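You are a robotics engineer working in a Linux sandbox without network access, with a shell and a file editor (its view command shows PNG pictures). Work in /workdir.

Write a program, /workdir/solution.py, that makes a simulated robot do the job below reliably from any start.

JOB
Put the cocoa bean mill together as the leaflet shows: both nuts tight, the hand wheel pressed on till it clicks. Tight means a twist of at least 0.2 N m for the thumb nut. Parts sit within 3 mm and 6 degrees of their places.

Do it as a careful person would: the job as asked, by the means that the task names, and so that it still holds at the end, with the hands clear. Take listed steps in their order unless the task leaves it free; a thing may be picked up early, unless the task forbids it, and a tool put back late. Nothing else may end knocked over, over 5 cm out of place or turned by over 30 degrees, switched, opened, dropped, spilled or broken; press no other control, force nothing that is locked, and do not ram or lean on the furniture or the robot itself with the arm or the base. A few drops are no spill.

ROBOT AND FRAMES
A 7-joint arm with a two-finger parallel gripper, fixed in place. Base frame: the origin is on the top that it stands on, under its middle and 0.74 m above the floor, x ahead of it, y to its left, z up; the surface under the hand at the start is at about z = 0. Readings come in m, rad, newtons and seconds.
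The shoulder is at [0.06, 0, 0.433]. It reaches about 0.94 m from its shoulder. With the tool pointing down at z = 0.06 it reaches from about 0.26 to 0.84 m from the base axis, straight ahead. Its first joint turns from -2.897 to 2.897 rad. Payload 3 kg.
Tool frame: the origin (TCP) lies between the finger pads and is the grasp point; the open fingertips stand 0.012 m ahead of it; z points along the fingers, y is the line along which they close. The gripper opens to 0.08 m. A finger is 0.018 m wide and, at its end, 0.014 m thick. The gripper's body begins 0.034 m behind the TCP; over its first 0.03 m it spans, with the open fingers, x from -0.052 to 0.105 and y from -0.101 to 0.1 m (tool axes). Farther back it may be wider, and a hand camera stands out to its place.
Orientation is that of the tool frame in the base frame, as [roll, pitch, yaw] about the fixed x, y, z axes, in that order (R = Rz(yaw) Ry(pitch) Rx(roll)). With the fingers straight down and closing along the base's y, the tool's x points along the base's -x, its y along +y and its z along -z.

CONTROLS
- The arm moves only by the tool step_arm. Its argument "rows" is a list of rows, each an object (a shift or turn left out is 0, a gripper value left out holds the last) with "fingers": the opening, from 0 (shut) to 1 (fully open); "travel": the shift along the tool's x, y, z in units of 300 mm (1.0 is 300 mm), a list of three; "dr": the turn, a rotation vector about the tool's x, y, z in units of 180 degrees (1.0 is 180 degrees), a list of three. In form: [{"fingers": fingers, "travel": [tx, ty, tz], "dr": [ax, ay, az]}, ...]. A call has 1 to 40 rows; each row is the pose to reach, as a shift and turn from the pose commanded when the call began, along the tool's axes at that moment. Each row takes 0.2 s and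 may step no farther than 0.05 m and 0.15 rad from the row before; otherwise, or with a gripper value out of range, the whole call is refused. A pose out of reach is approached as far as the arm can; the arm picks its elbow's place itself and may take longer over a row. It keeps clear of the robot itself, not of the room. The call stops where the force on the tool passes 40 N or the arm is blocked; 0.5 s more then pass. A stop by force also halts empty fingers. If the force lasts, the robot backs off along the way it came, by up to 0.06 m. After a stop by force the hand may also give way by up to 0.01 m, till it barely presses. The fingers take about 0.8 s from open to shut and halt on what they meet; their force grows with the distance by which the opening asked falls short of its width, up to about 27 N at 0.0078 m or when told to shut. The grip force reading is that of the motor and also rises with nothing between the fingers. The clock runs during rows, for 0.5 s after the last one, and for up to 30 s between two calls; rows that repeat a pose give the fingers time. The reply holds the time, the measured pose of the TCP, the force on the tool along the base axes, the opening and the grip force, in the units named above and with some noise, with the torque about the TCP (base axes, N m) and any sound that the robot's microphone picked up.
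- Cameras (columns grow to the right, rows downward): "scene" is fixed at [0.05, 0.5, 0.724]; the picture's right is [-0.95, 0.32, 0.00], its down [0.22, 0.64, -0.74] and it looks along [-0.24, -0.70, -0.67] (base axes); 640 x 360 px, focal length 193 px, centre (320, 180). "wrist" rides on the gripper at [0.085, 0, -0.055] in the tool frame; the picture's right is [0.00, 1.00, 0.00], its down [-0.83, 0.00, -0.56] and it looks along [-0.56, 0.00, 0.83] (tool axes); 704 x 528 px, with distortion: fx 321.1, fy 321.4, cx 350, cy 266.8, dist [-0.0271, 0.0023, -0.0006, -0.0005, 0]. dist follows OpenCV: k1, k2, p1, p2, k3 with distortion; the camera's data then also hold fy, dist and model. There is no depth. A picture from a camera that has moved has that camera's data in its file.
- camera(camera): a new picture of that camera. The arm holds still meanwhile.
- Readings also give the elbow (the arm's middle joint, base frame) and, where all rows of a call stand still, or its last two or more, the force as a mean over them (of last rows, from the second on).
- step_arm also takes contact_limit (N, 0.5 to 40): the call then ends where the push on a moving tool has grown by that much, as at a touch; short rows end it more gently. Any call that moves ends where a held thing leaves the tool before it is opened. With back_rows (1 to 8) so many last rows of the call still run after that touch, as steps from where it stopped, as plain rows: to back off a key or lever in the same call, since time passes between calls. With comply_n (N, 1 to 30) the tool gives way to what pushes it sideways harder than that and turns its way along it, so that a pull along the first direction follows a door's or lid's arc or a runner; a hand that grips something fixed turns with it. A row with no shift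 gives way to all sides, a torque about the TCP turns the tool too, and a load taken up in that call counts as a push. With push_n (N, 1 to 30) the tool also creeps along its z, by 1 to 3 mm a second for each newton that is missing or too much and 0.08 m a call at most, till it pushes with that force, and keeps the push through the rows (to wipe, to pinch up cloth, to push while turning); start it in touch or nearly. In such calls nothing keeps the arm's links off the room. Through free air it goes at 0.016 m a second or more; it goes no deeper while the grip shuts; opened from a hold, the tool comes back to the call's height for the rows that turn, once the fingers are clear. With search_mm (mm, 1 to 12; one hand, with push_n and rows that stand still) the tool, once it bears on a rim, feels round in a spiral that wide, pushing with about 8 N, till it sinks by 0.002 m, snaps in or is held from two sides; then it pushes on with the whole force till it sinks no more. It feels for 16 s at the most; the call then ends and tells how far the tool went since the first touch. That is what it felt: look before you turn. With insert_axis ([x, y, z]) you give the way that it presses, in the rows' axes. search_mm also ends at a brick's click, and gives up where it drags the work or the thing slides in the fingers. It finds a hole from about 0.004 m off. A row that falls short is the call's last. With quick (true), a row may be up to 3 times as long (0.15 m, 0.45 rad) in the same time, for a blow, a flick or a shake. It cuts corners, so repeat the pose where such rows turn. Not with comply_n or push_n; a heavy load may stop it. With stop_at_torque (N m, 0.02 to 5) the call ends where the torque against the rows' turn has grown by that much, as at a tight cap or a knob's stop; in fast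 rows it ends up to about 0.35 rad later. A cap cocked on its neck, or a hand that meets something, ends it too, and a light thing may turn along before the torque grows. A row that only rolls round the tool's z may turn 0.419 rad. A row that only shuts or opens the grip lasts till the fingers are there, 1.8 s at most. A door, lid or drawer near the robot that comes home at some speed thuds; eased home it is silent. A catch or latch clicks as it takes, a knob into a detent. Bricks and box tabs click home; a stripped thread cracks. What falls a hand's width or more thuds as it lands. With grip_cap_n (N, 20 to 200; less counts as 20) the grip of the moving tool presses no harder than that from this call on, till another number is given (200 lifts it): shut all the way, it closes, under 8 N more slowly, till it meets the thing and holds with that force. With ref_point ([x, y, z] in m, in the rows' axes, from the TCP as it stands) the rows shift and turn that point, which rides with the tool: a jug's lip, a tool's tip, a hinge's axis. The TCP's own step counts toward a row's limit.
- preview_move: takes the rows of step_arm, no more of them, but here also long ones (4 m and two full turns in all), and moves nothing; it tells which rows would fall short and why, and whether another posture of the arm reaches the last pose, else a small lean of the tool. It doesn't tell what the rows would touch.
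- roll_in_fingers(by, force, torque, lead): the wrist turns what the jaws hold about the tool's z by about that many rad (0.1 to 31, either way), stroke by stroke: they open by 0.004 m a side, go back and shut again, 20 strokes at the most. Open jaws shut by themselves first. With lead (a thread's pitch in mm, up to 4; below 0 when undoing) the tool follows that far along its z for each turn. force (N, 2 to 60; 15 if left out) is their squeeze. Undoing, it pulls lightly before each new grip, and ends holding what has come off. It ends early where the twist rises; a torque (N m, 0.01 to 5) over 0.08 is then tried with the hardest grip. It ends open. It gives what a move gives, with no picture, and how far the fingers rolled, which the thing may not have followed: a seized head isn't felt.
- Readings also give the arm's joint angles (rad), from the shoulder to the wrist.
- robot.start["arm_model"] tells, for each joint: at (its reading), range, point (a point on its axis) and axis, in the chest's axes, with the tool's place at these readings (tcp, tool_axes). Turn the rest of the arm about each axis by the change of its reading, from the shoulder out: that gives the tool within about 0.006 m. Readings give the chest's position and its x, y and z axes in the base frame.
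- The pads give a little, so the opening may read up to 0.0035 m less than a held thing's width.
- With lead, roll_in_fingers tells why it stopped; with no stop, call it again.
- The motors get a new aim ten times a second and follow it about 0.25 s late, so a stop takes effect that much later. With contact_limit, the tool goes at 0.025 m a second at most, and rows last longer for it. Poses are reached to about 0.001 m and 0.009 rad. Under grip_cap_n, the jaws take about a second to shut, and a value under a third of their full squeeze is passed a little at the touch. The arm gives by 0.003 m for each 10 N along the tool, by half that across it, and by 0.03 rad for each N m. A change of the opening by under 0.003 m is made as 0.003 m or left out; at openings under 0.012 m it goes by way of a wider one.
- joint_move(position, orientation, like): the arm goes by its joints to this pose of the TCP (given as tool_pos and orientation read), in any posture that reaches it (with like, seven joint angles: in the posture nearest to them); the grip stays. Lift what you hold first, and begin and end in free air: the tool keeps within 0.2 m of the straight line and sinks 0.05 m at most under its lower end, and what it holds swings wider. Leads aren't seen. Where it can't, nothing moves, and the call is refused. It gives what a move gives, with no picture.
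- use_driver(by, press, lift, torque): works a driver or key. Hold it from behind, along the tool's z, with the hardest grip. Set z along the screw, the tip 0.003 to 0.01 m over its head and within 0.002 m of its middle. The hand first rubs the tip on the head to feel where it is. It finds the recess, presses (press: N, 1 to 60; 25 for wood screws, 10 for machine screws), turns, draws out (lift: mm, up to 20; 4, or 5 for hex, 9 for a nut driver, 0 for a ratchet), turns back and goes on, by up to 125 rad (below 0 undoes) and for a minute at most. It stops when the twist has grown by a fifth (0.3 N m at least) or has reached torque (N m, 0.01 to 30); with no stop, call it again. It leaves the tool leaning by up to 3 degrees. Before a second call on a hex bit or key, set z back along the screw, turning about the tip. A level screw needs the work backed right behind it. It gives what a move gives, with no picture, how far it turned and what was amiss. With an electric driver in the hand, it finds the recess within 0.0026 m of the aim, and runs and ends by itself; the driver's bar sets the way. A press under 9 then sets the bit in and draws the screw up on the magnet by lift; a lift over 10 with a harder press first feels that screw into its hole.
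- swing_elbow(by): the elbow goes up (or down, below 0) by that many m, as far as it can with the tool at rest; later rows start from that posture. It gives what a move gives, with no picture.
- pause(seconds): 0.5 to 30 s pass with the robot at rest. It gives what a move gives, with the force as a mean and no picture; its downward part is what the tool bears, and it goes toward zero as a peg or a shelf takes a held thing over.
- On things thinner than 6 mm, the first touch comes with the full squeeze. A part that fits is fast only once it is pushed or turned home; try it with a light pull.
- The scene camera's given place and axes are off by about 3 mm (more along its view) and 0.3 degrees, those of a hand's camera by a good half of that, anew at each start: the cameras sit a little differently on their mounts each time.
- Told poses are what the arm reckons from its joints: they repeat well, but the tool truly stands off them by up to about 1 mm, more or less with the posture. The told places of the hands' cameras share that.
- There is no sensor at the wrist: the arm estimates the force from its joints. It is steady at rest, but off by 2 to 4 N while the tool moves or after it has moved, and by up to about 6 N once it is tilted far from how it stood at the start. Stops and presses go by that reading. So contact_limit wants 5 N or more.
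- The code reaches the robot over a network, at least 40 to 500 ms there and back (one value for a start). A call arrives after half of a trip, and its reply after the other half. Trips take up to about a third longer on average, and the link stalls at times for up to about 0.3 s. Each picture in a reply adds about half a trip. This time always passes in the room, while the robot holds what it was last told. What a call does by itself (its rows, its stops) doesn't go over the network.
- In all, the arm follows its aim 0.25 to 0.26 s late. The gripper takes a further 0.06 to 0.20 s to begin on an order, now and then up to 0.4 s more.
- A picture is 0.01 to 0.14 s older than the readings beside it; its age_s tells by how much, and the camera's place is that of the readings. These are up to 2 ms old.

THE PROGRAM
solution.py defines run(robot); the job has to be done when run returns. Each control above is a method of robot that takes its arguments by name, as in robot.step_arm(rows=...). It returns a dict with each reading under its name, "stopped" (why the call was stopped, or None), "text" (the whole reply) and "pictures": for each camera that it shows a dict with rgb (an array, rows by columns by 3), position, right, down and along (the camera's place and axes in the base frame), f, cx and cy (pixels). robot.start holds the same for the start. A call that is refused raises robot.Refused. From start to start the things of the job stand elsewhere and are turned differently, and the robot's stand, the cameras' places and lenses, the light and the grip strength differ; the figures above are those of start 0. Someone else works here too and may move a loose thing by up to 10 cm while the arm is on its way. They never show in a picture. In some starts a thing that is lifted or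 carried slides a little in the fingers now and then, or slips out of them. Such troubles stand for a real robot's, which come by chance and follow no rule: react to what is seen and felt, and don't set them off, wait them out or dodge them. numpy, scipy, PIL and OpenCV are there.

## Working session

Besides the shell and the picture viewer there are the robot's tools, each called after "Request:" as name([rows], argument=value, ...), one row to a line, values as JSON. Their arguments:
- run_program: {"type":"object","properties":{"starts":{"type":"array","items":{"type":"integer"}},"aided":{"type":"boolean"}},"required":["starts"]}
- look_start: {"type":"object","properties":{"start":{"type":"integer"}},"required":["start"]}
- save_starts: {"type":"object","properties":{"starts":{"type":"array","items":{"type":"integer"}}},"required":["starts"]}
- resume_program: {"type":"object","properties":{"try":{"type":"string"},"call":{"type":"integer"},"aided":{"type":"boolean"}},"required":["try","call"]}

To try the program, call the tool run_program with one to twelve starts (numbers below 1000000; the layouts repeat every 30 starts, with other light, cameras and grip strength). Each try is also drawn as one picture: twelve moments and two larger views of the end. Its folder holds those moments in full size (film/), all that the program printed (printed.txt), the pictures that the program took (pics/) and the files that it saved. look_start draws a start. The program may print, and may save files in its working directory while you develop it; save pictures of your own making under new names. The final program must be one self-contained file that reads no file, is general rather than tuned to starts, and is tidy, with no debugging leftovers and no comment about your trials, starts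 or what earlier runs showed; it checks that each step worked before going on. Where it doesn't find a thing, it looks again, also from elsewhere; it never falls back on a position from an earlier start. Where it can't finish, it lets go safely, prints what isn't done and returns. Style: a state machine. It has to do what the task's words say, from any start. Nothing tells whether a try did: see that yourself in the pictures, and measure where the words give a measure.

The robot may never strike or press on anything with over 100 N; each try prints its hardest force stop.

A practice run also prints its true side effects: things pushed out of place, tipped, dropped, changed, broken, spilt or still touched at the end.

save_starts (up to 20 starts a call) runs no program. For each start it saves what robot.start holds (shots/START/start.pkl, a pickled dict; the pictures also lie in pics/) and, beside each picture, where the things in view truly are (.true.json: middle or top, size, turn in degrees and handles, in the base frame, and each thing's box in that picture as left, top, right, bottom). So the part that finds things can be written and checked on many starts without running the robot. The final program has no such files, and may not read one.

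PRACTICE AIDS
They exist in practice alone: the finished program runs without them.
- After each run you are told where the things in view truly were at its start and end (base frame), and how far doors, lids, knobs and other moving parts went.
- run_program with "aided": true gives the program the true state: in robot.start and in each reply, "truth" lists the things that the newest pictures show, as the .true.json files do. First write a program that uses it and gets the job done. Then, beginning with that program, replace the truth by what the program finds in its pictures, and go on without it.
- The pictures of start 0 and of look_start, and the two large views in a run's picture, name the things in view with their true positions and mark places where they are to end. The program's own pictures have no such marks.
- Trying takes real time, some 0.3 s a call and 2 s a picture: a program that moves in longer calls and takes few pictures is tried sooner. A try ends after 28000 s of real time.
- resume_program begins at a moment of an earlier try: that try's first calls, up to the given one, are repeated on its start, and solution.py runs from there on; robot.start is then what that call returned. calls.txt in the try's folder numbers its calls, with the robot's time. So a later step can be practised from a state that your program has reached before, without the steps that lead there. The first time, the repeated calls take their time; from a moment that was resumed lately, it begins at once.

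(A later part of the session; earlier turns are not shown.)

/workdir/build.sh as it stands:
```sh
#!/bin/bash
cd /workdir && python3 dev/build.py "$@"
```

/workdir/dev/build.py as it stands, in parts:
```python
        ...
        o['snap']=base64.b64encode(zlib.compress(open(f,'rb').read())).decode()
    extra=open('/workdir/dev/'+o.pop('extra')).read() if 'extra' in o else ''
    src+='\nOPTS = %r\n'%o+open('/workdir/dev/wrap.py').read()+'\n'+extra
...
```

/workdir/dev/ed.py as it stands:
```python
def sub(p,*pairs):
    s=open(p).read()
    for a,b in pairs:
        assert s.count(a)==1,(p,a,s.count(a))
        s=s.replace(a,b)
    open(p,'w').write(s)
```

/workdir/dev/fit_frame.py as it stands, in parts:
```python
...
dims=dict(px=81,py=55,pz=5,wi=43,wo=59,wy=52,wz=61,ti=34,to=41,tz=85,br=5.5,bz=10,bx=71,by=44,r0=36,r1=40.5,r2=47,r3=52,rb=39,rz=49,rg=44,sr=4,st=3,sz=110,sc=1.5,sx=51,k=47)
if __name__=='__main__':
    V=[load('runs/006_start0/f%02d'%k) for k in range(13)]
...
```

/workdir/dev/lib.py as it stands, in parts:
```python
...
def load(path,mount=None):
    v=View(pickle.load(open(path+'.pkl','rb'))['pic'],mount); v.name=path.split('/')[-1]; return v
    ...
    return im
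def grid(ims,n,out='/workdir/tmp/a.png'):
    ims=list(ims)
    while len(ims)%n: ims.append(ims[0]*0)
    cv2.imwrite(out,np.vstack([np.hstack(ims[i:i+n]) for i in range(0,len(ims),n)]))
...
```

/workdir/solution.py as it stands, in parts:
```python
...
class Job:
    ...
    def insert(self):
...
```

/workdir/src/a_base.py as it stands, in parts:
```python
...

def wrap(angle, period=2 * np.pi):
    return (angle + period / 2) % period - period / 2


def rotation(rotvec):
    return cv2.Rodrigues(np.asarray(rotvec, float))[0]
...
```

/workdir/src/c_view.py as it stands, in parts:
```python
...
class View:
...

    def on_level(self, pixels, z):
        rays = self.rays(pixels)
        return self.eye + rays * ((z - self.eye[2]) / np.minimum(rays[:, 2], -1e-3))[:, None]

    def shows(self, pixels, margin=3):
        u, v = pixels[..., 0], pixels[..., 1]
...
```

```bash
cd /workdir && python3 - <<'E'
import sys
sys.path.insert(0,'/workdir/dev')
from ed import sub
sub('src/a_base.py',("""def wrap(angle, period=2 * np.pi):
    return (angle + period / 2) % period - period / 2


""",""))
sub('src/c_view.py',("""    def on_level(self, pixels, z):
        rays = self.rays(pixels)
        return self.eye + rays * ((z - self.eye[2]) / np.minimum(rays[:, 2], -1e-3))[:, None]

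""",""))
E
./build.sh final; OMP_NUM_THREADS=1 python3 -c "import solution" && cp solution.py old/final_v1.py
```

```text
(no output)
```

Request:
run_program(starts=[101,102,103,104,105,106,107,108,109,110,111,112])

```text
start 101: the program ran to its end; ended at 1457 s after 630 calls; force stops 0; side effects: none; picture: runs/026_start101/film.png
truly, at the start (base frame, m): brass bearing block middle [0.671, 0.263, 0.009], turned 129.0 degrees; brass bearing block middle [0.271, 0.249, 0.009], turned -130.0 degrees; clamp bar middle [0.345, 0.327, 0.006], turned -61.0 degrees; drive roller middle [0.283, -0.003, 0.027], turned -72.0 degrees; idle roller middle [0.254, 0.058, 0.027], turned -72.0 degrees; bean hopper middle [0.823, 0.423, 0.054], turned -108.0 degrees; nib pan middle [0.599, 0.478, 0.015], turned -84.0 degrees; thumb nut middle [0.449, 0.074, 0.008], turned 4.0 degrees; thumb nut middle [0.377, 0.199, 0.008], turned -104.0 degrees; hand wheel middle [0.534, 0.359, 0.015], turned 108.0 degrees; leaflet middle [0.245, 0.526, 0.133], turned 47.0 degrees
truly, at the end (base frame, m): drive roller middle [0.487, 0.274, 0.074], turned 135.0 degrees; bean hopper middle [0.823, 0.423, 0.054], turned -108.0 degrees; nib pan middle [0.599, 0.478, 0.015], turned -84.0 degrees; hand wheel middle [0.536, 0.323, 0.074], turned -45.0 degrees
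Not done: bean hopper, nib pan (the part is not where it was).

start 102: the program ran to its end; ended at 1093 s after 381 calls; force stops 0; side effects: none; picture: runs/026_start102/film.png
truly, at the start (base frame, m): brass bearing block middle [0.355, 0.172, 0.009], turned 102.0 degrees; clamp bar middle [0.382, 0.344, 0.006], turned 4.0 degrees; brass bearing block middle [0.33, 0.3, 0.009], turned -141.0 degrees; clamp bar middle [0.633, 0.205, 0.006], turned 5.0 degrees; drive roller middle [0.308, -0.021, 0.027], turned -23.0 degrees; idle roller middle [0.244, -0.003, 0.027], turned -23.0 degrees; bean hopper middle [0.718, 0.57, 0.054], turned -152.0 degrees; nib pan middle [0.528, 0.522, 0.015], turned 12.0 degrees; thumb nut middle [0.691, 0.139, 0.008], turned -69.0 degrees; thumb nut middle [0.755, 0.301, 0.008], turned -37.0 degrees; hand wheel middle [0.679, 0.393, 0.015], turned 172.0 degrees; roller rest middle [0.275, -0.017, 0.015], turned 67.0 degrees
truly, at the end (base frame, m): brass bearing block middle [0.505, 0.318, 0.071], turned 45.0 degrees; clamp bar middle [0.504, 0.317, 0.086], turned 45.0 degrees; brass bearing block middle [0.432, 0.245, 0.071], turned -135.0 degrees; clamp bar middle [0.432, 0.245, 0.086], turned 45.0 degrees; drive roller middle [0.487, 0.274, 0.074], turned -45.0 degrees; idle roller middle [0.455, 0.294, 0.074], turned 135.0 degrees; bean hopper middle [0.469, 0.282, 0.098], turned 45.0 degrees; nib pan middle [0.475, 0.275, 0.021], turned 45.0 degrees; thumb nut middle [0.432, 0.246, 0.099], turned -67.0 degrees; thumb nut middle [0.504, 0.318, 0.099], turned -45.0 degrees; hand wheel middle [0.536, 0.323, 0.074], turned 135.0 degrees; leaflet middle [0.202, 0.478, 0.133], turned 42.0 degrees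; roller rest middle [0.275, -0.017, 0.015], turned 67.0 degrees
The mill is put together.

start 103: the program ran to its end; ended at 1366 s after 625 calls; force stops 0; side effects: none; picture: runs/026_start103/film.png
truly, at the start (base frame, m): brass bearing block middle [0.149, 0.583, 0.009], turned 86.0 degrees; clamp bar middle [0.375, 0.195, 0.006], turned -66.0 degrees; brass bearing block middle [0.372, 0.74, 0.009], turned 179.0 degrees; clamp bar middle [0.072, 0.434, 0.006], turned -35.0 degrees; drive roller middle [0.326, 0.59, 0.027], turned -167.0 degrees; idle roller middle [0.388, 0.614, 0.027], turned -167.0 degrees; bean hopper middle [0.433, 0.026, 0.054], turned 105.0 degrees; nib pan middle [0.219, 0.043, 0.015], turned 53.0 degrees; thumb nut middle [0.252, 0.494, 0.008], turned -16.0 degrees; thumb nut middle [0.154, 0.231, 0.008], turned -50.0 degrees; hand wheel middle [0.274, 0.218, 0.015], turned -101.0 degrees
truly, at the end (base frame, m): brass bearing block middle [0.268, 0.421, 0.071], turned 90.0 degrees; clamp bar middle [0.268, 0.319, 0.086], turned -90.0 degrees; brass bearing block middle [0.268, 0.319, 0.071], turned -90.0 degrees; clamp bar middle [0.268, 0.421, 0.086], turned -90.0 degrees; drive roller middle [0.249, 0.362, 0.074], turned 180.0 degrees; idle roller middle [0.287, 0.371, 0.074], turned 180.0 degrees; bean hopper middle [0.433, 0.026, 0.054], turned 105.0 degrees; nib pan middle [0.219, 0.043, 0.015], turned 53.0 degrees; thumb nut middle [0.268, 0.319, 0.099], turned -153.0 degrees; hand wheel middle [0.331, 0.267, 0.018], turned 94.0 degrees
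Not done: hand wheel, bean hopper, nib pan (no hand wheel was found).

start 104: the program ran to its end; ended at 984 s after 397 calls; force stops 0; side effects: none; picture: runs/026_start104/film.png
truly, at the start (base frame, m): brass bearing block middle [0.806, -0.379, 0.009], turned 63.0 degrees; clamp bar middle [0.635, -0.167, 0.006], turned -119.0 degrees; brass bearing block middle [0.781, -0.093, 0.009], turned -7.0 degrees; clamp bar middle [0.672, -0.337, 0.006], turned -100.0 degrees; drive roller middle [0.791, -0.22, 0.027], turned 88.0 degrees; idle roller middle [0.798, -0.286, 0.027], turned 88.0 degrees; bean hopper middle [0.276, -0.078, 0.054], turned -72.0 degrees; nib pan middle [0.15, -0.277, 0.015], turned -162.0 degrees; thumb nut middle [0.497, -0.376, 0.008], turned -83.0 degrees; hand wheel middle [0.51, -0.081, 0.015], turned 158.0 degrees; leaflet middle [0.53, -0.574, 0.133], turned -177.0 degrees
truly, at the end (base frame, m): clamp bar middle [0.522, -0.268, 0.086], turned 180.0 degrees; brass bearing block middle [0.522, -0.268, 0.071], turned 0.0 degrees; clamp bar middle [0.419, -0.267, 0.086], turned -180.0 degrees; drive roller middle [0.462, -0.249, 0.074], turned 90.0 degrees; idle roller middle [0.47, -0.287, 0.075], turned 90.0 degrees; bean hopper middle [0.47, -0.268, 0.098], turned 0.0 degrees; nib pan middle [0.47, -0.258, 0.021], turned -180.0 degrees; thumb nut middle [0.419, -0.268, 0.099], turned -118.0 degrees; thumb nut middle [0.521, -0.268, 0.099], turned 84.0 degrees; hand wheel middle [0.393, -0.249, 0.074], turned 90.0 degrees; roller rest middle [0.799, -0.252, 0.015], turned 178.0 degrees; leaflet middle [0.53, -0.574, 0.133], turned -177.0 degrees
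The mill is put together.

start 105: the program ran to its end; ended at 1080 s after 477 calls; force stops 0; side effects: none; picture: runs/026_start105/film.png
truly, at the start (base frame, m): brass bearing block middle [0.452, 0.701, 0.009], turned -176.0 degrees; clamp bar middle [0.34, 0.724, 0.006], turned 17.0 degrees; brass bearing block middle [0.384, 0.513, 0.009], turned -32.0 degrees; clamp bar middle [0.425, 0.406, 0.006], turned 174.0 degrees; drive roller middle [0.148, 0.699, 0.027], turned 159.0 degrees; idle roller middle [0.213, 0.684, 0.027], turned 159.0 degrees; bean hopper middle [0.347, 0.052, 0.054], turned 116.0 degrees; nib pan middle [0.371, 0.255, 0.015], turned 180.0 degrees; thumb nut middle [0.121, 0.479, 0.008], turned 117.0 degrees; hand wheel middle [0.152, 0.318, 0.015], turned -77.0 degrees; leaflet middle [0.599, 0.557, 0.133], turned -91.0 degrees
truly, at the end (base frame, m): clamp bar middle [0.268, 0.522, 0.086], turned 90.0 degrees; brass bearing block middle [0.268, 0.522, 0.071], turned -90.0 degrees; clamp bar middle [0.268, 0.419, 0.086], turned -90.0 degrees; drive roller middle [0.249, 0.462, 0.074], turned -180.0 degrees; idle roller middle [0.286, 0.471, 0.074], turned -180.0 degrees; bean hopper middle [0.268, 0.47, 0.098], turned 90.0 degrees; nib pan middle [0.258, 0.471, 0.021], turned -90.0 degrees; thumb nut middle [0.268, 0.521, 0.099], turned 89.0 degrees; thumb nut middle [0.268, 0.419, 0.099], turned 21.0 degrees; hand wheel middle [0.249, 0.393, 0.074], turned -180.0 degrees; roller rest middle [0.182, 0.696, 0.015], turned -111.0 degrees; leaflet middle [0.599, 0.557, 0.133], turned -91.0 degrees
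The mill is put together.

start 106: the program ran to its end; ended at 959 s after 399 calls; force stops 0; side effects: none; picture: runs/026_start106/film.png
truly, at the start (base frame, m): brass bearing block middle [0.509, 0.42, 0.009], turned 116.0 degrees; clamp bar middle [0.454, 0.139, 0.006], turned 95.0 degrees; brass bearing block middle [0.382, 0.078, 0.009], turned -58.0 degrees; drive roller middle [0.277, 0.3, 0.027], turned -119.0 degrees; idle roller middle [0.301, 0.362, 0.027], turned -119.0 degrees; bean hopper middle [0.624, 0.03, 0.054], turned -148.0 degrees; nib pan middle [0.878, 0.129, 0.015], turned -64.0 degrees; thumb nut middle [0.599, 0.18, 0.008], turned 102.0 degrees; thumb nut middle [0.398, 0.358, 0.008], turned 41.0 degrees; hand wheel middle [0.829, 0.336, 0.015], turned 69.0 degrees
truly, at the end (base frame, m): brass bearing block middle [0.582, 0.268, 0.071], turned 179.0 degrees; clamp bar middle [0.582, 0.268, 0.086], turned 0.0 degrees; brass bearing block middle [0.479, 0.268, 0.071], turned 0.0 degrees; clamp bar middle [0.479, 0.268, 0.086], turned 0.0 degrees; drive roller middle [0.538, 0.249, 0.074], turned -90.0 degrees; idle roller middle [0.529, 0.287, 0.074], turned -90.0 degrees; bean hopper middle [0.53, 0.268, 0.098], turned 0.0 degrees; nib pan middle [0.53, 0.258, 0.021], turned 0.0 degrees; thumb nut middle [0.581, 0.268, 0.099], turned -78.0 degrees; thumb nut middle [0.479, 0.268, 0.099], turned 73.0 degrees; hand wheel middle [0.607, 0.249, 0.074], turned 90.0 degrees; roller rest middle [0.284, 0.333, 0.015], turned -29.0 degrees; leaflet middle [0.496, 0.58, 0.133], turned -1.0 degrees
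The mill is put together.

start 107: the program ran to its end; ended at 1180 s after 524 calls; force stops 0; side effects: none; picture: runs/026_start107/film.png
truly, at the start (base frame, m): brass bearing block middle [0.666, 0.083, 0.009], turned 13.0 degrees; clamp bar middle [0.391, -0.046, 0.006], turned 168.0 degrees; clamp bar middle [0.456, 0.261, 0.006], turned -24.0 degrees; drive roller middle [0.286, 0.206, 0.027], turned -93.0 degrees; idle roller middle [0.281, 0.273, 0.027], turned -93.0 degrees; bean hopper middle [0.923, 0.093, 0.054], turned -134.0 degrees; nib pan middle [0.77, 0.053, 0.015], turned -139.0 degrees; thumb nut middle [0.517, 0.02, 0.008], turned -163.0 degrees; thumb nut middle [0.852, 0.23, 0.008], turned -111.0 degrees; hand wheel middle [0.608, 0.255, 0.015], turned -150.0 degrees; leaflet middle [0.407, 0.473, 0.133], turned 8.0 degrees; roller rest middle [0.279, 0.239, 0.015], turned -3.0 degrees
truly, at the end (base frame, m): brass bearing block middle [0.478, 0.168, 0.071], turned -2.0 degrees; clamp bar middle [0.478, 0.168, 0.086], turned -179.0 degrees; brass bearing block middle [0.582, 0.168, 0.071], turned 0.0 degrees; clamp bar middle [0.581, 0.168, 0.086], turned 0.0 degrees; drive roller middle [0.538, 0.149, 0.074], turned 90.0 degrees; idle roller middle [0.529, 0.187, 0.074], turned -90.0 degrees; bean hopper middle [0.53, 0.168, 0.098], turned 0.0 degrees; nib pan middle [0.53, 0.158, 0.021], turned 0.0 degrees; thumb nut middle [0.581, 0.168, 0.099], turned -105.0 degrees; thumb nut middle [0.479, 0.168, 0.099], turned -151.0 degrees; hand wheel middle [0.608, 0.149, 0.074], turned -90.0 degrees; roller rest middle [0.279, 0.239, 0.015], turned -3.0 degrees; leaflet middle [0.407, 0.473, 0.133], turned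 8.0 degrees
The mill is put together.

start 108: the program ran to its end; ended at 956 s after 398 calls; force stops 0; side effects: none; picture: runs/026_start108/film.png
truly, at the start (base frame, m): brass bearing block middle [0.395, 0.018, 0.009], turned -167.0 degrees; clamp bar middle [0.435, -0.237, 0.006], turned -179.0 degrees; brass bearing block middle [0.332, -0.07, 0.009], turned 47.0 degrees; clamp bar middle [0.324, 0.051, 0.006], turned -96.0 degrees; drive roller middle [0.245, -0.21, 0.027], turned -92.0 degrees; idle roller middle [0.238, -0.144, 0.027], turned -92.0 degrees; bean hopper middle [0.904, -0.071, 0.054], turned 180.0 degrees; nib pan middle [0.746, -0.015, 0.015], turned -62.0 degrees; thumb nut middle [0.593, 0.078, 0.008], turned -173.0 degrees; thumb nut middle [0.759, -0.199, 0.008], turned -144.0 degrees; hand wheel middle [0.536, -0.235, 0.015], turned -110.0 degrees; roller rest middle [0.237, -0.178, 0.015], turned -2.0 degrees
truly, at the end (base frame, m): brass bearing block middle [0.582, -0.032, 0.071], turned -179.0 degrees; clamp bar middle [0.478, -0.033, 0.086], turned -179.0 degrees; brass bearing block middle [0.479, -0.032, 0.071], turned -180.0 degrees; clamp bar middle [0.582, -0.032, 0.086], turned -180.0 degrees; drive roller middle [0.538, -0.051, 0.074], turned -90.0 degrees; idle roller middle [0.53, -0.014, 0.075], turned 90.0 degrees; bean hopper middle [0.53, -0.032, 0.098], turned 0.0 degrees; nib pan middle [0.53, -0.042, 0.021], turned 0.0 degrees; thumb nut middle [0.581, -0.032, 0.099], turned -114.0 degrees; thumb nut middle [0.479, -0.032, 0.099], turned -151.0 degrees; hand wheel middle [0.608, -0.051, 0.074], turned 90.0 degrees; roller rest middle [0.237, -0.178, 0.015], turned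 -2.0 degrees; leaflet middle [0.394, 0.257, 0.133], turned -4.0 degrees
The mill is put together.

start 109: the program ran to its end; ended at 1201 s after 451 calls; force stops 0; side effects: none; picture: runs/026_start109/film.png
truly, at the start (base frame, m): brass bearing block middle [0.323, -0.134, 0.009], turned 157.0 degrees; clamp bar middle [0.593, -0.262, 0.006], turned 125.0 degrees; brass bearing block middle [0.447, -0.068, 0.009], turned -59.0 degrees; clamp bar middle [0.608, -0.122, 0.006], turned 149.0 degrees; drive roller middle [0.344, 0.051, 0.027], turned -130.0 degrees; idle roller middle [0.379, 0.107, 0.027], turned -130.0 degrees; bean hopper middle [0.854, -0.29, 0.054], turned -61.0 degrees; nib pan middle [0.654, -0.315, 0.015], turned -44.0 degrees; thumb nut middle [0.547, -0.401, 0.008], turned -41.0 degrees; thumb nut middle [0.778, -0.201, 0.008], turned 111.0 degrees; hand wheel middle [0.434, -0.455, 0.015], turned 153.0 degrees
truly, at the end (base frame, m): brass bearing block middle [0.53, -0.222, 0.071], turned -45.0 degrees; clamp bar middle [0.53, -0.221, 0.086], turned -45.0 degrees; brass bearing block middle [0.458, -0.149, 0.071], turned 135.0 degrees; clamp bar middle [0.457, -0.149, 0.086], turned -45.0 degrees; drive roller middle [0.486, -0.205, 0.074], turned 45.0 degrees; idle roller middle [0.507, -0.173, 0.074], turned -135.0 degrees; bean hopper middle [0.494, -0.185, 0.098], turned -45.0 degrees; nib pan middle [0.487, -0.192, 0.021], turned -45.0 degrees; thumb nut middle [0.458, -0.149, 0.099], turned -42.0 degrees; thumb nut middle [0.53, -0.221, 0.099], turned 71.0 degrees; hand wheel middle [0.535, -0.254, 0.074], turned 45.0 degrees; leaflet middle [0.647, 0.097, 0.133], turned -39.0 degrees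; roller rest middle [0.358, 0.081, 0.015], turned -40.0 degrees
The mill is put together.

start 110: the program ran to its end; ended at 972 s after 381 calls; force stops 0; side effects: none; picture: runs/026_start110/film.png
truly, at the start (base frame, m): brass bearing block middle [0.674, 0.218, 0.009], turned 123.0 degrees; clamp bar middle [0.827, 0.248, 0.006], turned 29.0 degrees; brass bearing block middle [0.604, 0.035, 0.009], turned -114.0 degrees; clamp bar middle [0.572, 0.457, 0.006], turned -32.0 degrees; drive roller middle [0.692, 0.411, 0.027], turned 141.0 degrees; idle roller middle [0.749, 0.376, 0.027], turned 141.0 degrees; bean hopper middle [0.332, -0.176, 0.054], turned 10.0 degrees; nib pan middle [0.212, 0.054, 0.015], turned -54.0 degrees; thumb nut middle [0.502, 0.319, 0.008], turned 163.0 degrees; thumb nut middle [0.343, 0.008, 0.008], turned 94.0 degrees; hand wheel middle [0.353, 0.157, 0.015], turned -70.0 degrees; class nib bowl middle [0.345, -0.486, 0.035], turned -135.0 degrees; leaflet middle [0.798, -0.036, 0.133], turned -139.0 degrees
truly, at the end (base frame, m): brass bearing block middle [0.485, 0.107, 0.071], turned -135.0 degrees; clamp bar middle [0.486, 0.107, 0.086], turned -135.0 degrees; brass bearing block middle [0.558, 0.18, 0.071], turned 45.0 degrees; clamp bar middle [0.558, 0.179, 0.086], turned -135.0 degrees; drive roller middle [0.503, 0.151, 0.074], turned 135.0 degrees; idle roller middle [0.536, 0.13, 0.074], turned 135.0 degrees; bean hopper middle [0.522, 0.143, 0.098], turned 45.0 degrees; nib pan middle [0.514, 0.149, 0.021], turned -135.0 degrees; thumb nut middle [0.558, 0.179, 0.099], turned 128.0 degrees; thumb nut middle [0.486, 0.107, 0.099], turned -84.0 degrees; hand wheel middle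 [0.454, 0.101, 0.074], turned -45.0 degrees; roller rest middle [0.723, 0.398, 0.015], turned -130.0 degrees; leaflet middle [0.798, -0.036, 0.133], turned -139.0 degrees
The mill is put together.

start 111: the program ran to its end; ended at 902 s after 376 calls; force stops 0; side effects: none; picture: runs/026_start111/film.png
truly, at the start (base frame, m): brass bearing block middle [0.634, 0.224, 0.009], turned -29.0 degrees; clamp bar middle [0.423, 0.127, 0.006], turned 118.0 degrees; brass bearing block middle [0.474, 0.373, 0.009], turned 77.0 degrees; bean hopper middle [0.553, 0.088, 0.054], turned -93.0 degrees; nib pan middle [0.767, 0.35, 0.015], turned -31.0 degrees; thumb nut middle [0.627, 0.394, 0.008], turned -153.0 degrees; thumb nut middle [0.478, 0.444, 0.008], turned 135.0 degrees; hand wheel middle [0.676, 0.038, 0.015], turned -19.0 degrees
truly, at the end (base frame, m): brass bearing block middle [0.429, 0.268, 0.071], turned 0.0 degrees; clamp bar middle [0.43, 0.268, 0.086], turned 180.0 degrees; clamp bar middle [0.532, 0.268, 0.086], turned 0.0 degrees; drive roller middle [0.489, 0.249, 0.074], turned -90.0 degrees; idle roller middle [0.48, 0.287, 0.074], turned -90.0 degrees; bean hopper middle [0.48, 0.268, 0.098], turned 0.0 degrees; nib pan middle [0.479, 0.258, 0.021], turned 0.0 degrees; thumb nut middle [0.531, 0.268, 0.099], turned 177.0 degrees; thumb nut middle [0.429, 0.268, 0.099], turned 118.0 degrees; hand wheel middle [0.559, 0.249, 0.074], turned -90.0 degrees; roller rest middle [0.213, 0.348, 0.015], turned 6.0 degrees; leaflet middle [0.516, 0.595, 0.133], turned -3.0 degrees
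The mill is put together.

start 112: the program ran to its end; ended at 1021 s after 422 calls; force stops 0; side effects: none; picture: runs/026_start112/film.png
truly, at the start (base frame, m): brass bearing block middle [0.36, -0.38, 0.009], turned 61.0 degrees; clamp bar middle [0.182, -0.289, 0.006], turned -19.0 degrees; brass bearing block middle [0.352, -0.554, 0.009], turned -142.0 degrees; clamp bar middle [0.379, -0.207, 0.006], turned -49.0 degrees; drive roller middle [0.226, -0.13, 0.027], turned -156.0 degrees; idle roller middle [0.283, -0.095, 0.027], turned -156.0 degrees; bean hopper middle [0.283, -0.817, 0.054], turned 163.0 degrees; nib pan middle [0.14, -0.75, 0.015], turned 31.0 degrees; thumb nut middle [0.125, -0.475, 0.008], turned 100.0 degrees; thumb nut middle [0.068, -0.503, 0.008], turned -70.0 degrees; hand wheel middle [0.241, -0.596, 0.015], turned 85.0 degrees
truly, at the end (base frame, m): brass bearing block middle [0.268, -0.481, 0.071], turned 90.0 degrees; clamp bar middle [0.268, -0.482, 0.086], turned -90.0 degrees; brass bearing block middle [0.268, -0.379, 0.071], turned -90.0 degrees; clamp bar middle [0.268, -0.379, 0.086], turned 90.0 degrees; drive roller middle [0.249, -0.439, 0.074], turned 0.0 degrees; idle roller middle [0.287, -0.43, 0.074], turned 0.0 degrees; bean hopper middle [0.268, -0.43, 0.098], turned -90.0 degrees; nib pan middle [0.258, -0.43, 0.021], turned -90.0 degrees; thumb nut middle [0.268, -0.481, 0.099], turned 105.0 degrees; thumb nut middle [0.268, -0.379, 0.099], turned -63.0 degrees; hand wheel middle [0.249, -0.508, 0.074], turned 0.0 degrees; roller rest middle [0.252, -0.108, 0.015], turned -66.0 degrees; leaflet middle [0.557, -0.34, 0.133], turned -81.0 degrees
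The mill is put together.
```

View /workdir/runs/026_start101/film.png

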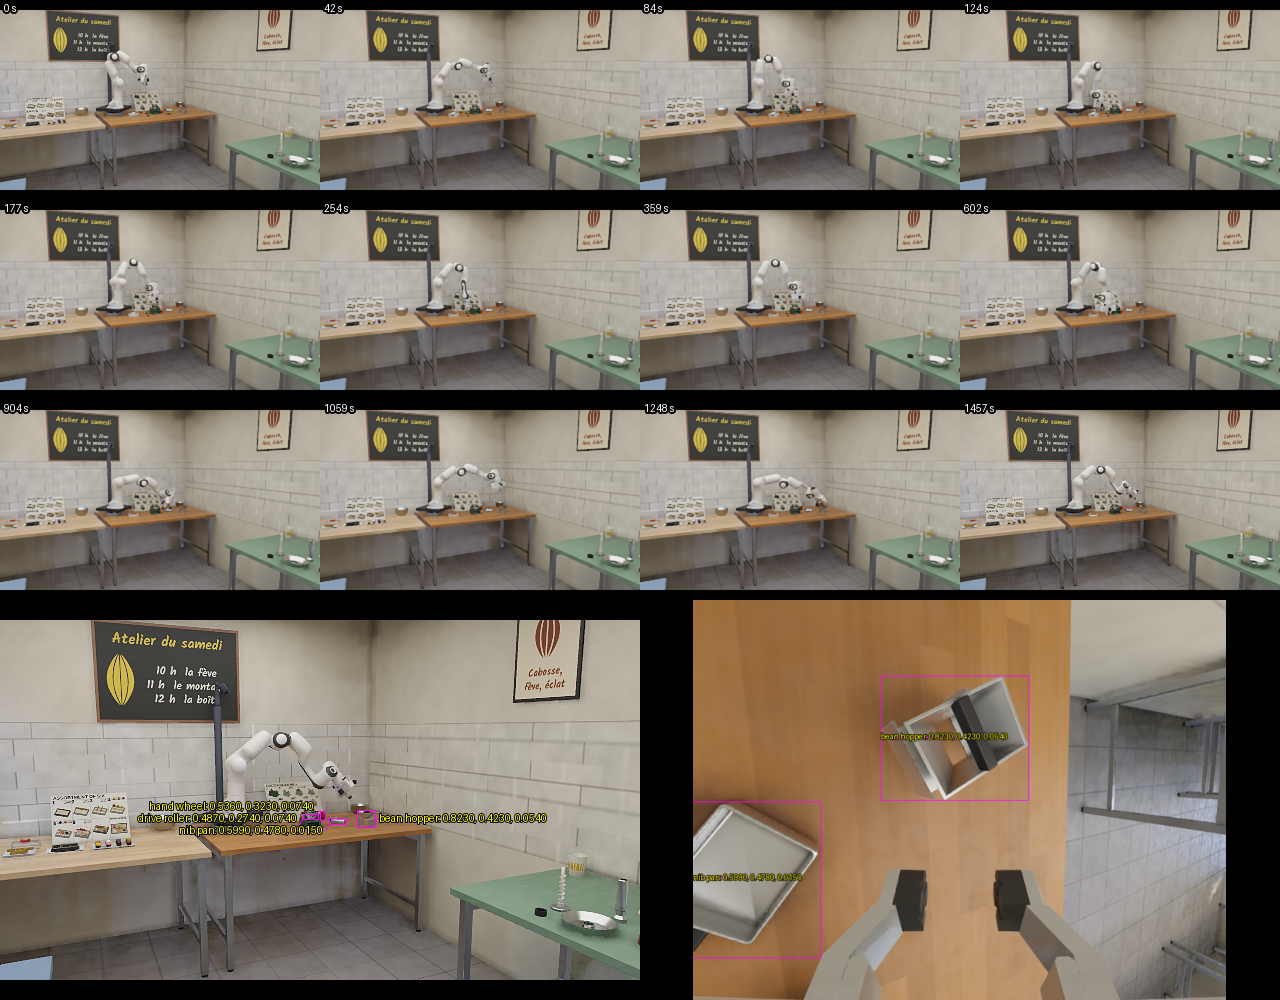

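View /workdir/runs/026_start103/film.png

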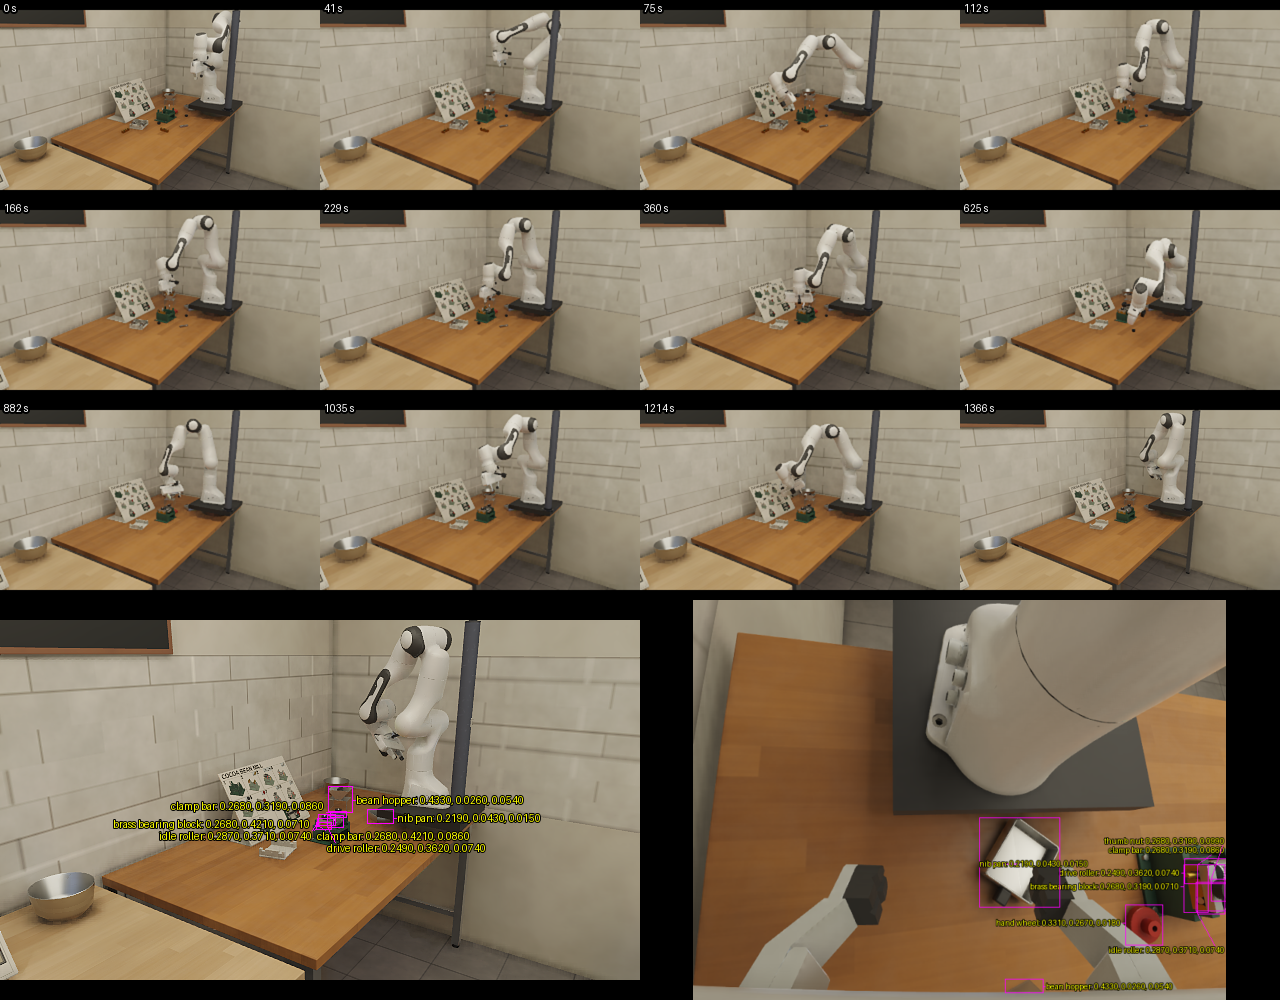

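```bash
cd /workdir; ls runs/026_start101 runs/026_start101/pics | head -30; ls runs/026_start101/pics | wc -l; tail -30 runs/026_start101/calls.txt | cut -c1-220
```

```text
runs/026_start101:
calls.txt
film
film.png
pics
printed.txt
solution.py

runs/026_start101/pics:
000_scene.json
000_scene.png
000_wrist.json
000_wrist.png
003_wrist.json
003_wrist.png
007_wrist.json
007_wrist.png
011_wrist.json
011_wrist.png
014_wrist.json
014_wrist.png
018_wrist.json
018_wrist.png
022_wrist.json
022_wrist.png
026_wrist.json
026_wrist.png
029_wrist.json
029_wrist.png
033_wrist.json
304
601 1408.6 s camera
602 1410.6 s joint_move
603 1411.8 s pause
604 1412.0 s camera
605 1414.6 s joint_move
606 1415.8 s pause
607 1416.1 s camera
608 1418.5 s joint_move
609 1419.7 s pause
610 1419.9 s camera
611 1429.4 s step_arm
612 1432.6 s joint_move
613 1433.8 s pause
614 1434.0 s camera
615 1438.8 s step_arm
616 1440.0 s pause
617 1440.2 s camera
618 1442.2 s step_arm
619 1444.3 s joint_move
620 1445.5 s pause
621 1445.7 s camera
622 1447.6 s joint_move
623 1448.8 s pause
624 1449.1 s camera
625 1451.7 s joint_move
626 1452.9 s pause
627 1453.1 s camera
628 1455.5 s joint_move
629 1456.7 s pause
630 1457.0 s camera
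```

```bash
cd /workdir && cat > dev/mont.py <<'E'
import sys,cv2,numpy as np
run=sys.argv[1]; ns=sys.argv[2:]
ims=[]
for n in ns:
    im=cv2.imread('/workdir/runs/%s/pics/%03d_wrist.png'%(run,int(n)))
    cv2.putText(im,n,(5,25),0,0.8,(0,255,255),2); ims.append(im)
c=2 if len(ims)<=4 else 3 if len(ims)<=9 else 4
while len(ims)%c: ims.append(ims[0]*0)
M=np.vstack([np.hstack(ims[i:i+c]) for i in range(0,len(ims),c)])
s=min(1,1500/M.shape[1]); cv2.imwrite('/workdir/tmp/a.png',cv2.resize(M,None,fx=s,fy=s,interpolation=cv2.INTER_AREA))
E
python3 dev/mont.py 026_start101 614 617; cp tmp/a.png tmp/b.png; grep -n camera runs/026_start103/calls.txt | awk -F: '{print $2}' | awk '$2>800 && $2<1050 {printf "%s(%s) ", $1,$2}'
```

```text
331(874.4) 338(883.9) 341(890.4) 351(909.5) 354(914.3) 358(919.5) 361(924.7) 364(930.4) 367(934.1) 370(938.1) 373(942.5) 376(948.0) 379(953.0) 382(957.4) 385(961.5) 388(965.8) 391(971.8) 394(977.1) 397(981.2) 400(985.2) 403(990.0) 407(996.8) 411(1005.4) 416(1015.0) 420(1021.6) 423(1025.7) 426(1030.3) 429(1036.9) 432(1043.5) 435(1047.3) [ WARN:0@0.008] global loadsave.cpp:275 findDecoder imread_('/workdir/runs/026_start101/pics/614_wrist.png'): can't open/read file: check file path/integrity
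[ WARN:0@0.008] global loadsave.cpp:275 findDecoder imread_('/workdir/runs/026_start101/pics/617_wrist.png'): can't open/read file: check file path/integrity
Traceback (most recent call last):
  File "/workdir/dev/mont.py", line 10, in <module>
    s=min(1,1500/M.shape[1]); cv2.imwrite('/workdir/tmp/a.png',cv2.resize(M,None,fx=s,fy=s,interpolation=cv2.INTER_AREA))
                                                               ~~~~~~~~~~^^^^^^^^^^^^^^^^^^^^^^^^^^^^^^^^^^^^^^^^^^^^^^^
cv2.error: OpenCV(4.12.0) :-1: error: (-5:Bad argument) in function 'resize'
> Overload resolution failed:
>  - src data type = object is not supported
>  - Expected Ptr<cv::UMat> for argument 'src'
```

View /workdir/tmp/b.png

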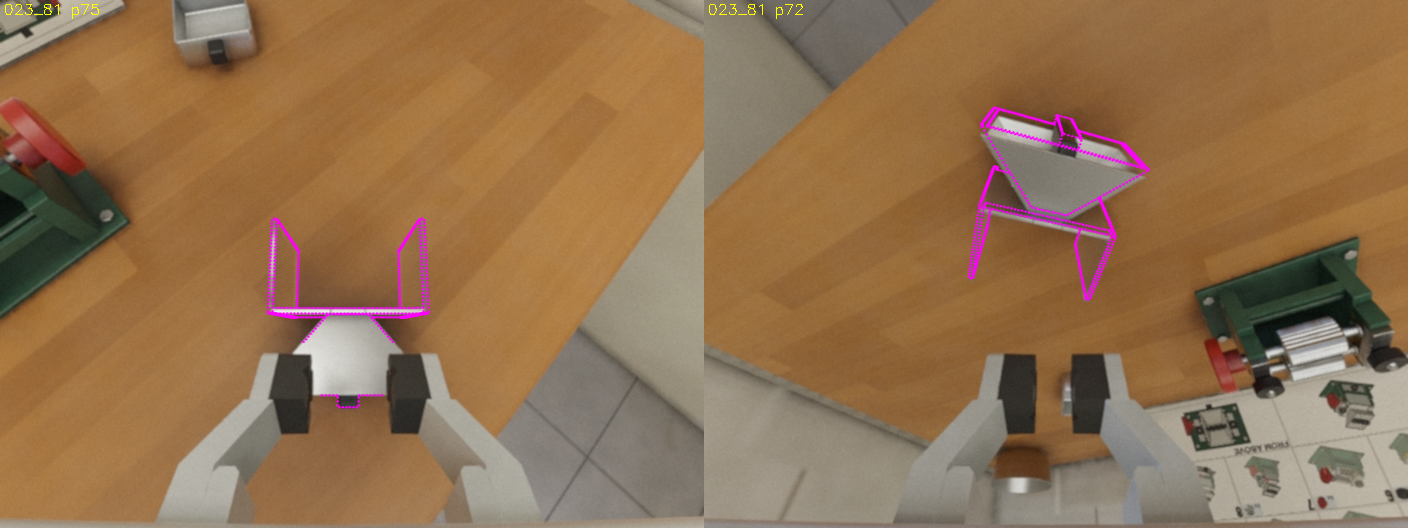

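```bash
cd /workdir && ls runs/026_start101/pics | grep png | tr '\n' ' ' | sed 's/_wrist.png//g'; echo; grep camera runs/026_start101/calls.txt | awk '{printf "%s ", $1}'; echo; ls runs/026_start103/pics | grep png | tr '\n' ' ' | sed 's/_wrist.png//g'; cat runs/026_start103/pics/003_wrist.json
```

```text
000_scene.png 000 003 007 011 014 018 022 026 029 033 037 041 044 049 053 066 069 074 081 086 097 100 105 112 116 129 132 137 145 148 161 164 169 175 179 190 193 199 207 210 221 230 233 242 245 249 257 260 270 273 286 293 296 306 314 317 327 330 343 350 353 363 373 376 388 391 395 402 405 409 412 416 419 423 426 430 433 436 439 444 447 451 454 457 460 464 467 472 475 478 481 485 488 492 495 498 501 506 509 513 516 519 522 526 529 533 536 540 543 547 550 554 557 560 563 567 571 575 578 581 584 588 591 595 598 601 604 609 612 616 619 622 625 629 632 636 639 642 645 650 653 657 660 663 666 670 673 677 680 683 686 
3 6 9 12 15 18 21 24 27 30 33 36 40 43 53 56 60 66 69 78 81 85 91 94 105 108 112 119 122 133 136 140 146 149 159 162 167 174 177 187 195 198 206 209 213 220 223 232 235 245 252 255 264 272 275 284 287 297 304 307 316 326 329 340 343 347 354 357 361 364 367 370 374 377 381 384 387 390 394 397 401 404 407 410 414 417 421 424 427 430 434 437 441 444 447 450 454 457 461 464 467 470 474 477 481 484 487 490 494 497 501 504 507 510 514 517 521 524 527 530 534 537 541 544 547 550 554 557 561 564 567 570 574 577 581 584 587 590 594 597 601 604 607 610 614 617 621 624 627 630 
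000_scene.png 000 003 007 011 015 019 023 026 030 037 041 051 055 060 064 070 074 084 088 093 102 106 117 121 126 134 137 148 151 155 162 165 176 180 184 191 194 204 207 213 220 224 234 238 242 250 253 265 268 282 289 292 302 309 312 317 320 324 327 337 340 344 347 351 354 364 367 379 387 390 400 403 407 410 414 417 420 423 426 429 432 435 438 441 444 448 451 454 458 462 467 471 474 477 481 484 487 490 493 496 500 503 506 509 512 516 519 522 526 529 532 535 538 541 544 548 552 555 558 561 564 567 570 574 577 581 584 587 592 595 598 601 604 607 610 613 617 620 623 626 630 633 636 639 642 645 649 652 655 658 661 664 667 671 675 678 682 {"position": [0.2627, 0.3706, 0.4997], "right": [0.0013, 1.0, -0.0033], "down": [0.9684, -0.0005, 0.2491], "along": [0.2491, -0.0035, -0.9684], "f": 321.1, "cx": 350.0, "cy": 266.8, "fy": 321.4, "dist": [-0.0271, 0.0023, -0.0006, -0.0005, 0], "model": "radial", "age_s": 0.047}
```

```bash
cd /workdir && cat > dev/mont.py <<'E'
import sys,cv2,glob,json,numpy as np
def picfile(run,call):
    calls=[int(l.split()[0]) for l in open('/workdir/runs/%s/calls.txt'%run) if l.strip().endswith('camera')]
    fs=sorted(glob.glob('/workdir/runs/%s/pics/*_wrist.png'%run),key=lambda f:int(f.split('/')[-1].split('_')[0]))[1:]
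    assert len(fs)==len(calls),(len(fs),len(calls))
    return fs[calls.index(int(call))]
def picture(run,call):
    f=picfile(run,call); d=json.load(open(f[:-4]+'.json')); d['rgb']=cv2.imread(f)[...,::-1].copy(); return d
def mont(ims,out='/workdir/tmp/a.png'):
    ims=list(ims); c=2 if len(ims)<=4 else 3 if len(ims)<=9 else 4
    while len(ims)%c: ims.append(ims[0]*0)
    M=np.vstack([np.hstack(ims[i:i+c]) for i in range(0,len(ims),c)])
    s=min(1,1500/M.shape[1]); cv2.imwrite(out,cv2.resize(M,None,fx=s,fy=s,interpolation=cv2.INTER_AREA))
if __name__=='__main__':
    ims=[]
    for n in sys.argv[2:]:
        im=cv2.imread(picfile(sys.argv[1],n)); cv2.putText(im,n,(5,25),0,0.8,(0,255,255),2); ims.append(im)
    mont(ims)
E
python3 dev/mont.py 026_start101 614 617 && cp tmp/a.png tmp/b.png; python3 dev/mont.py 026_start103 338 341 351 354 358 361 364 367 370; sed -n 338,362p runs/026_start103/calls.txt | tr '\n' ';'
```

```text
338 883.9 s camera;339 888.9 s step_arm;340 890.1 s pause;341 890.4 s camera;342 894.2 s step_arm;343 896.0 s step_arm;344 897.6 s step_arm;345 899.1 s step_arm;346 900.6 s step_arm;347 902.3 s step_arm;348 905.9 s step_arm;349 908.0 s joint_move;350 909.3 s pause;351 909.5 s camera;352 912.8 s joint_move;353 914.1 s pause;354 914.3 s camera;355 916.9 s joint_move;356 918.0 s joint_move;357 919.2 s pause;358 919.5 s camera;359 923.2 s joint_move;360 924.4 s pause;361 924.7 s camera;362 928.9 s joint_move;
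```

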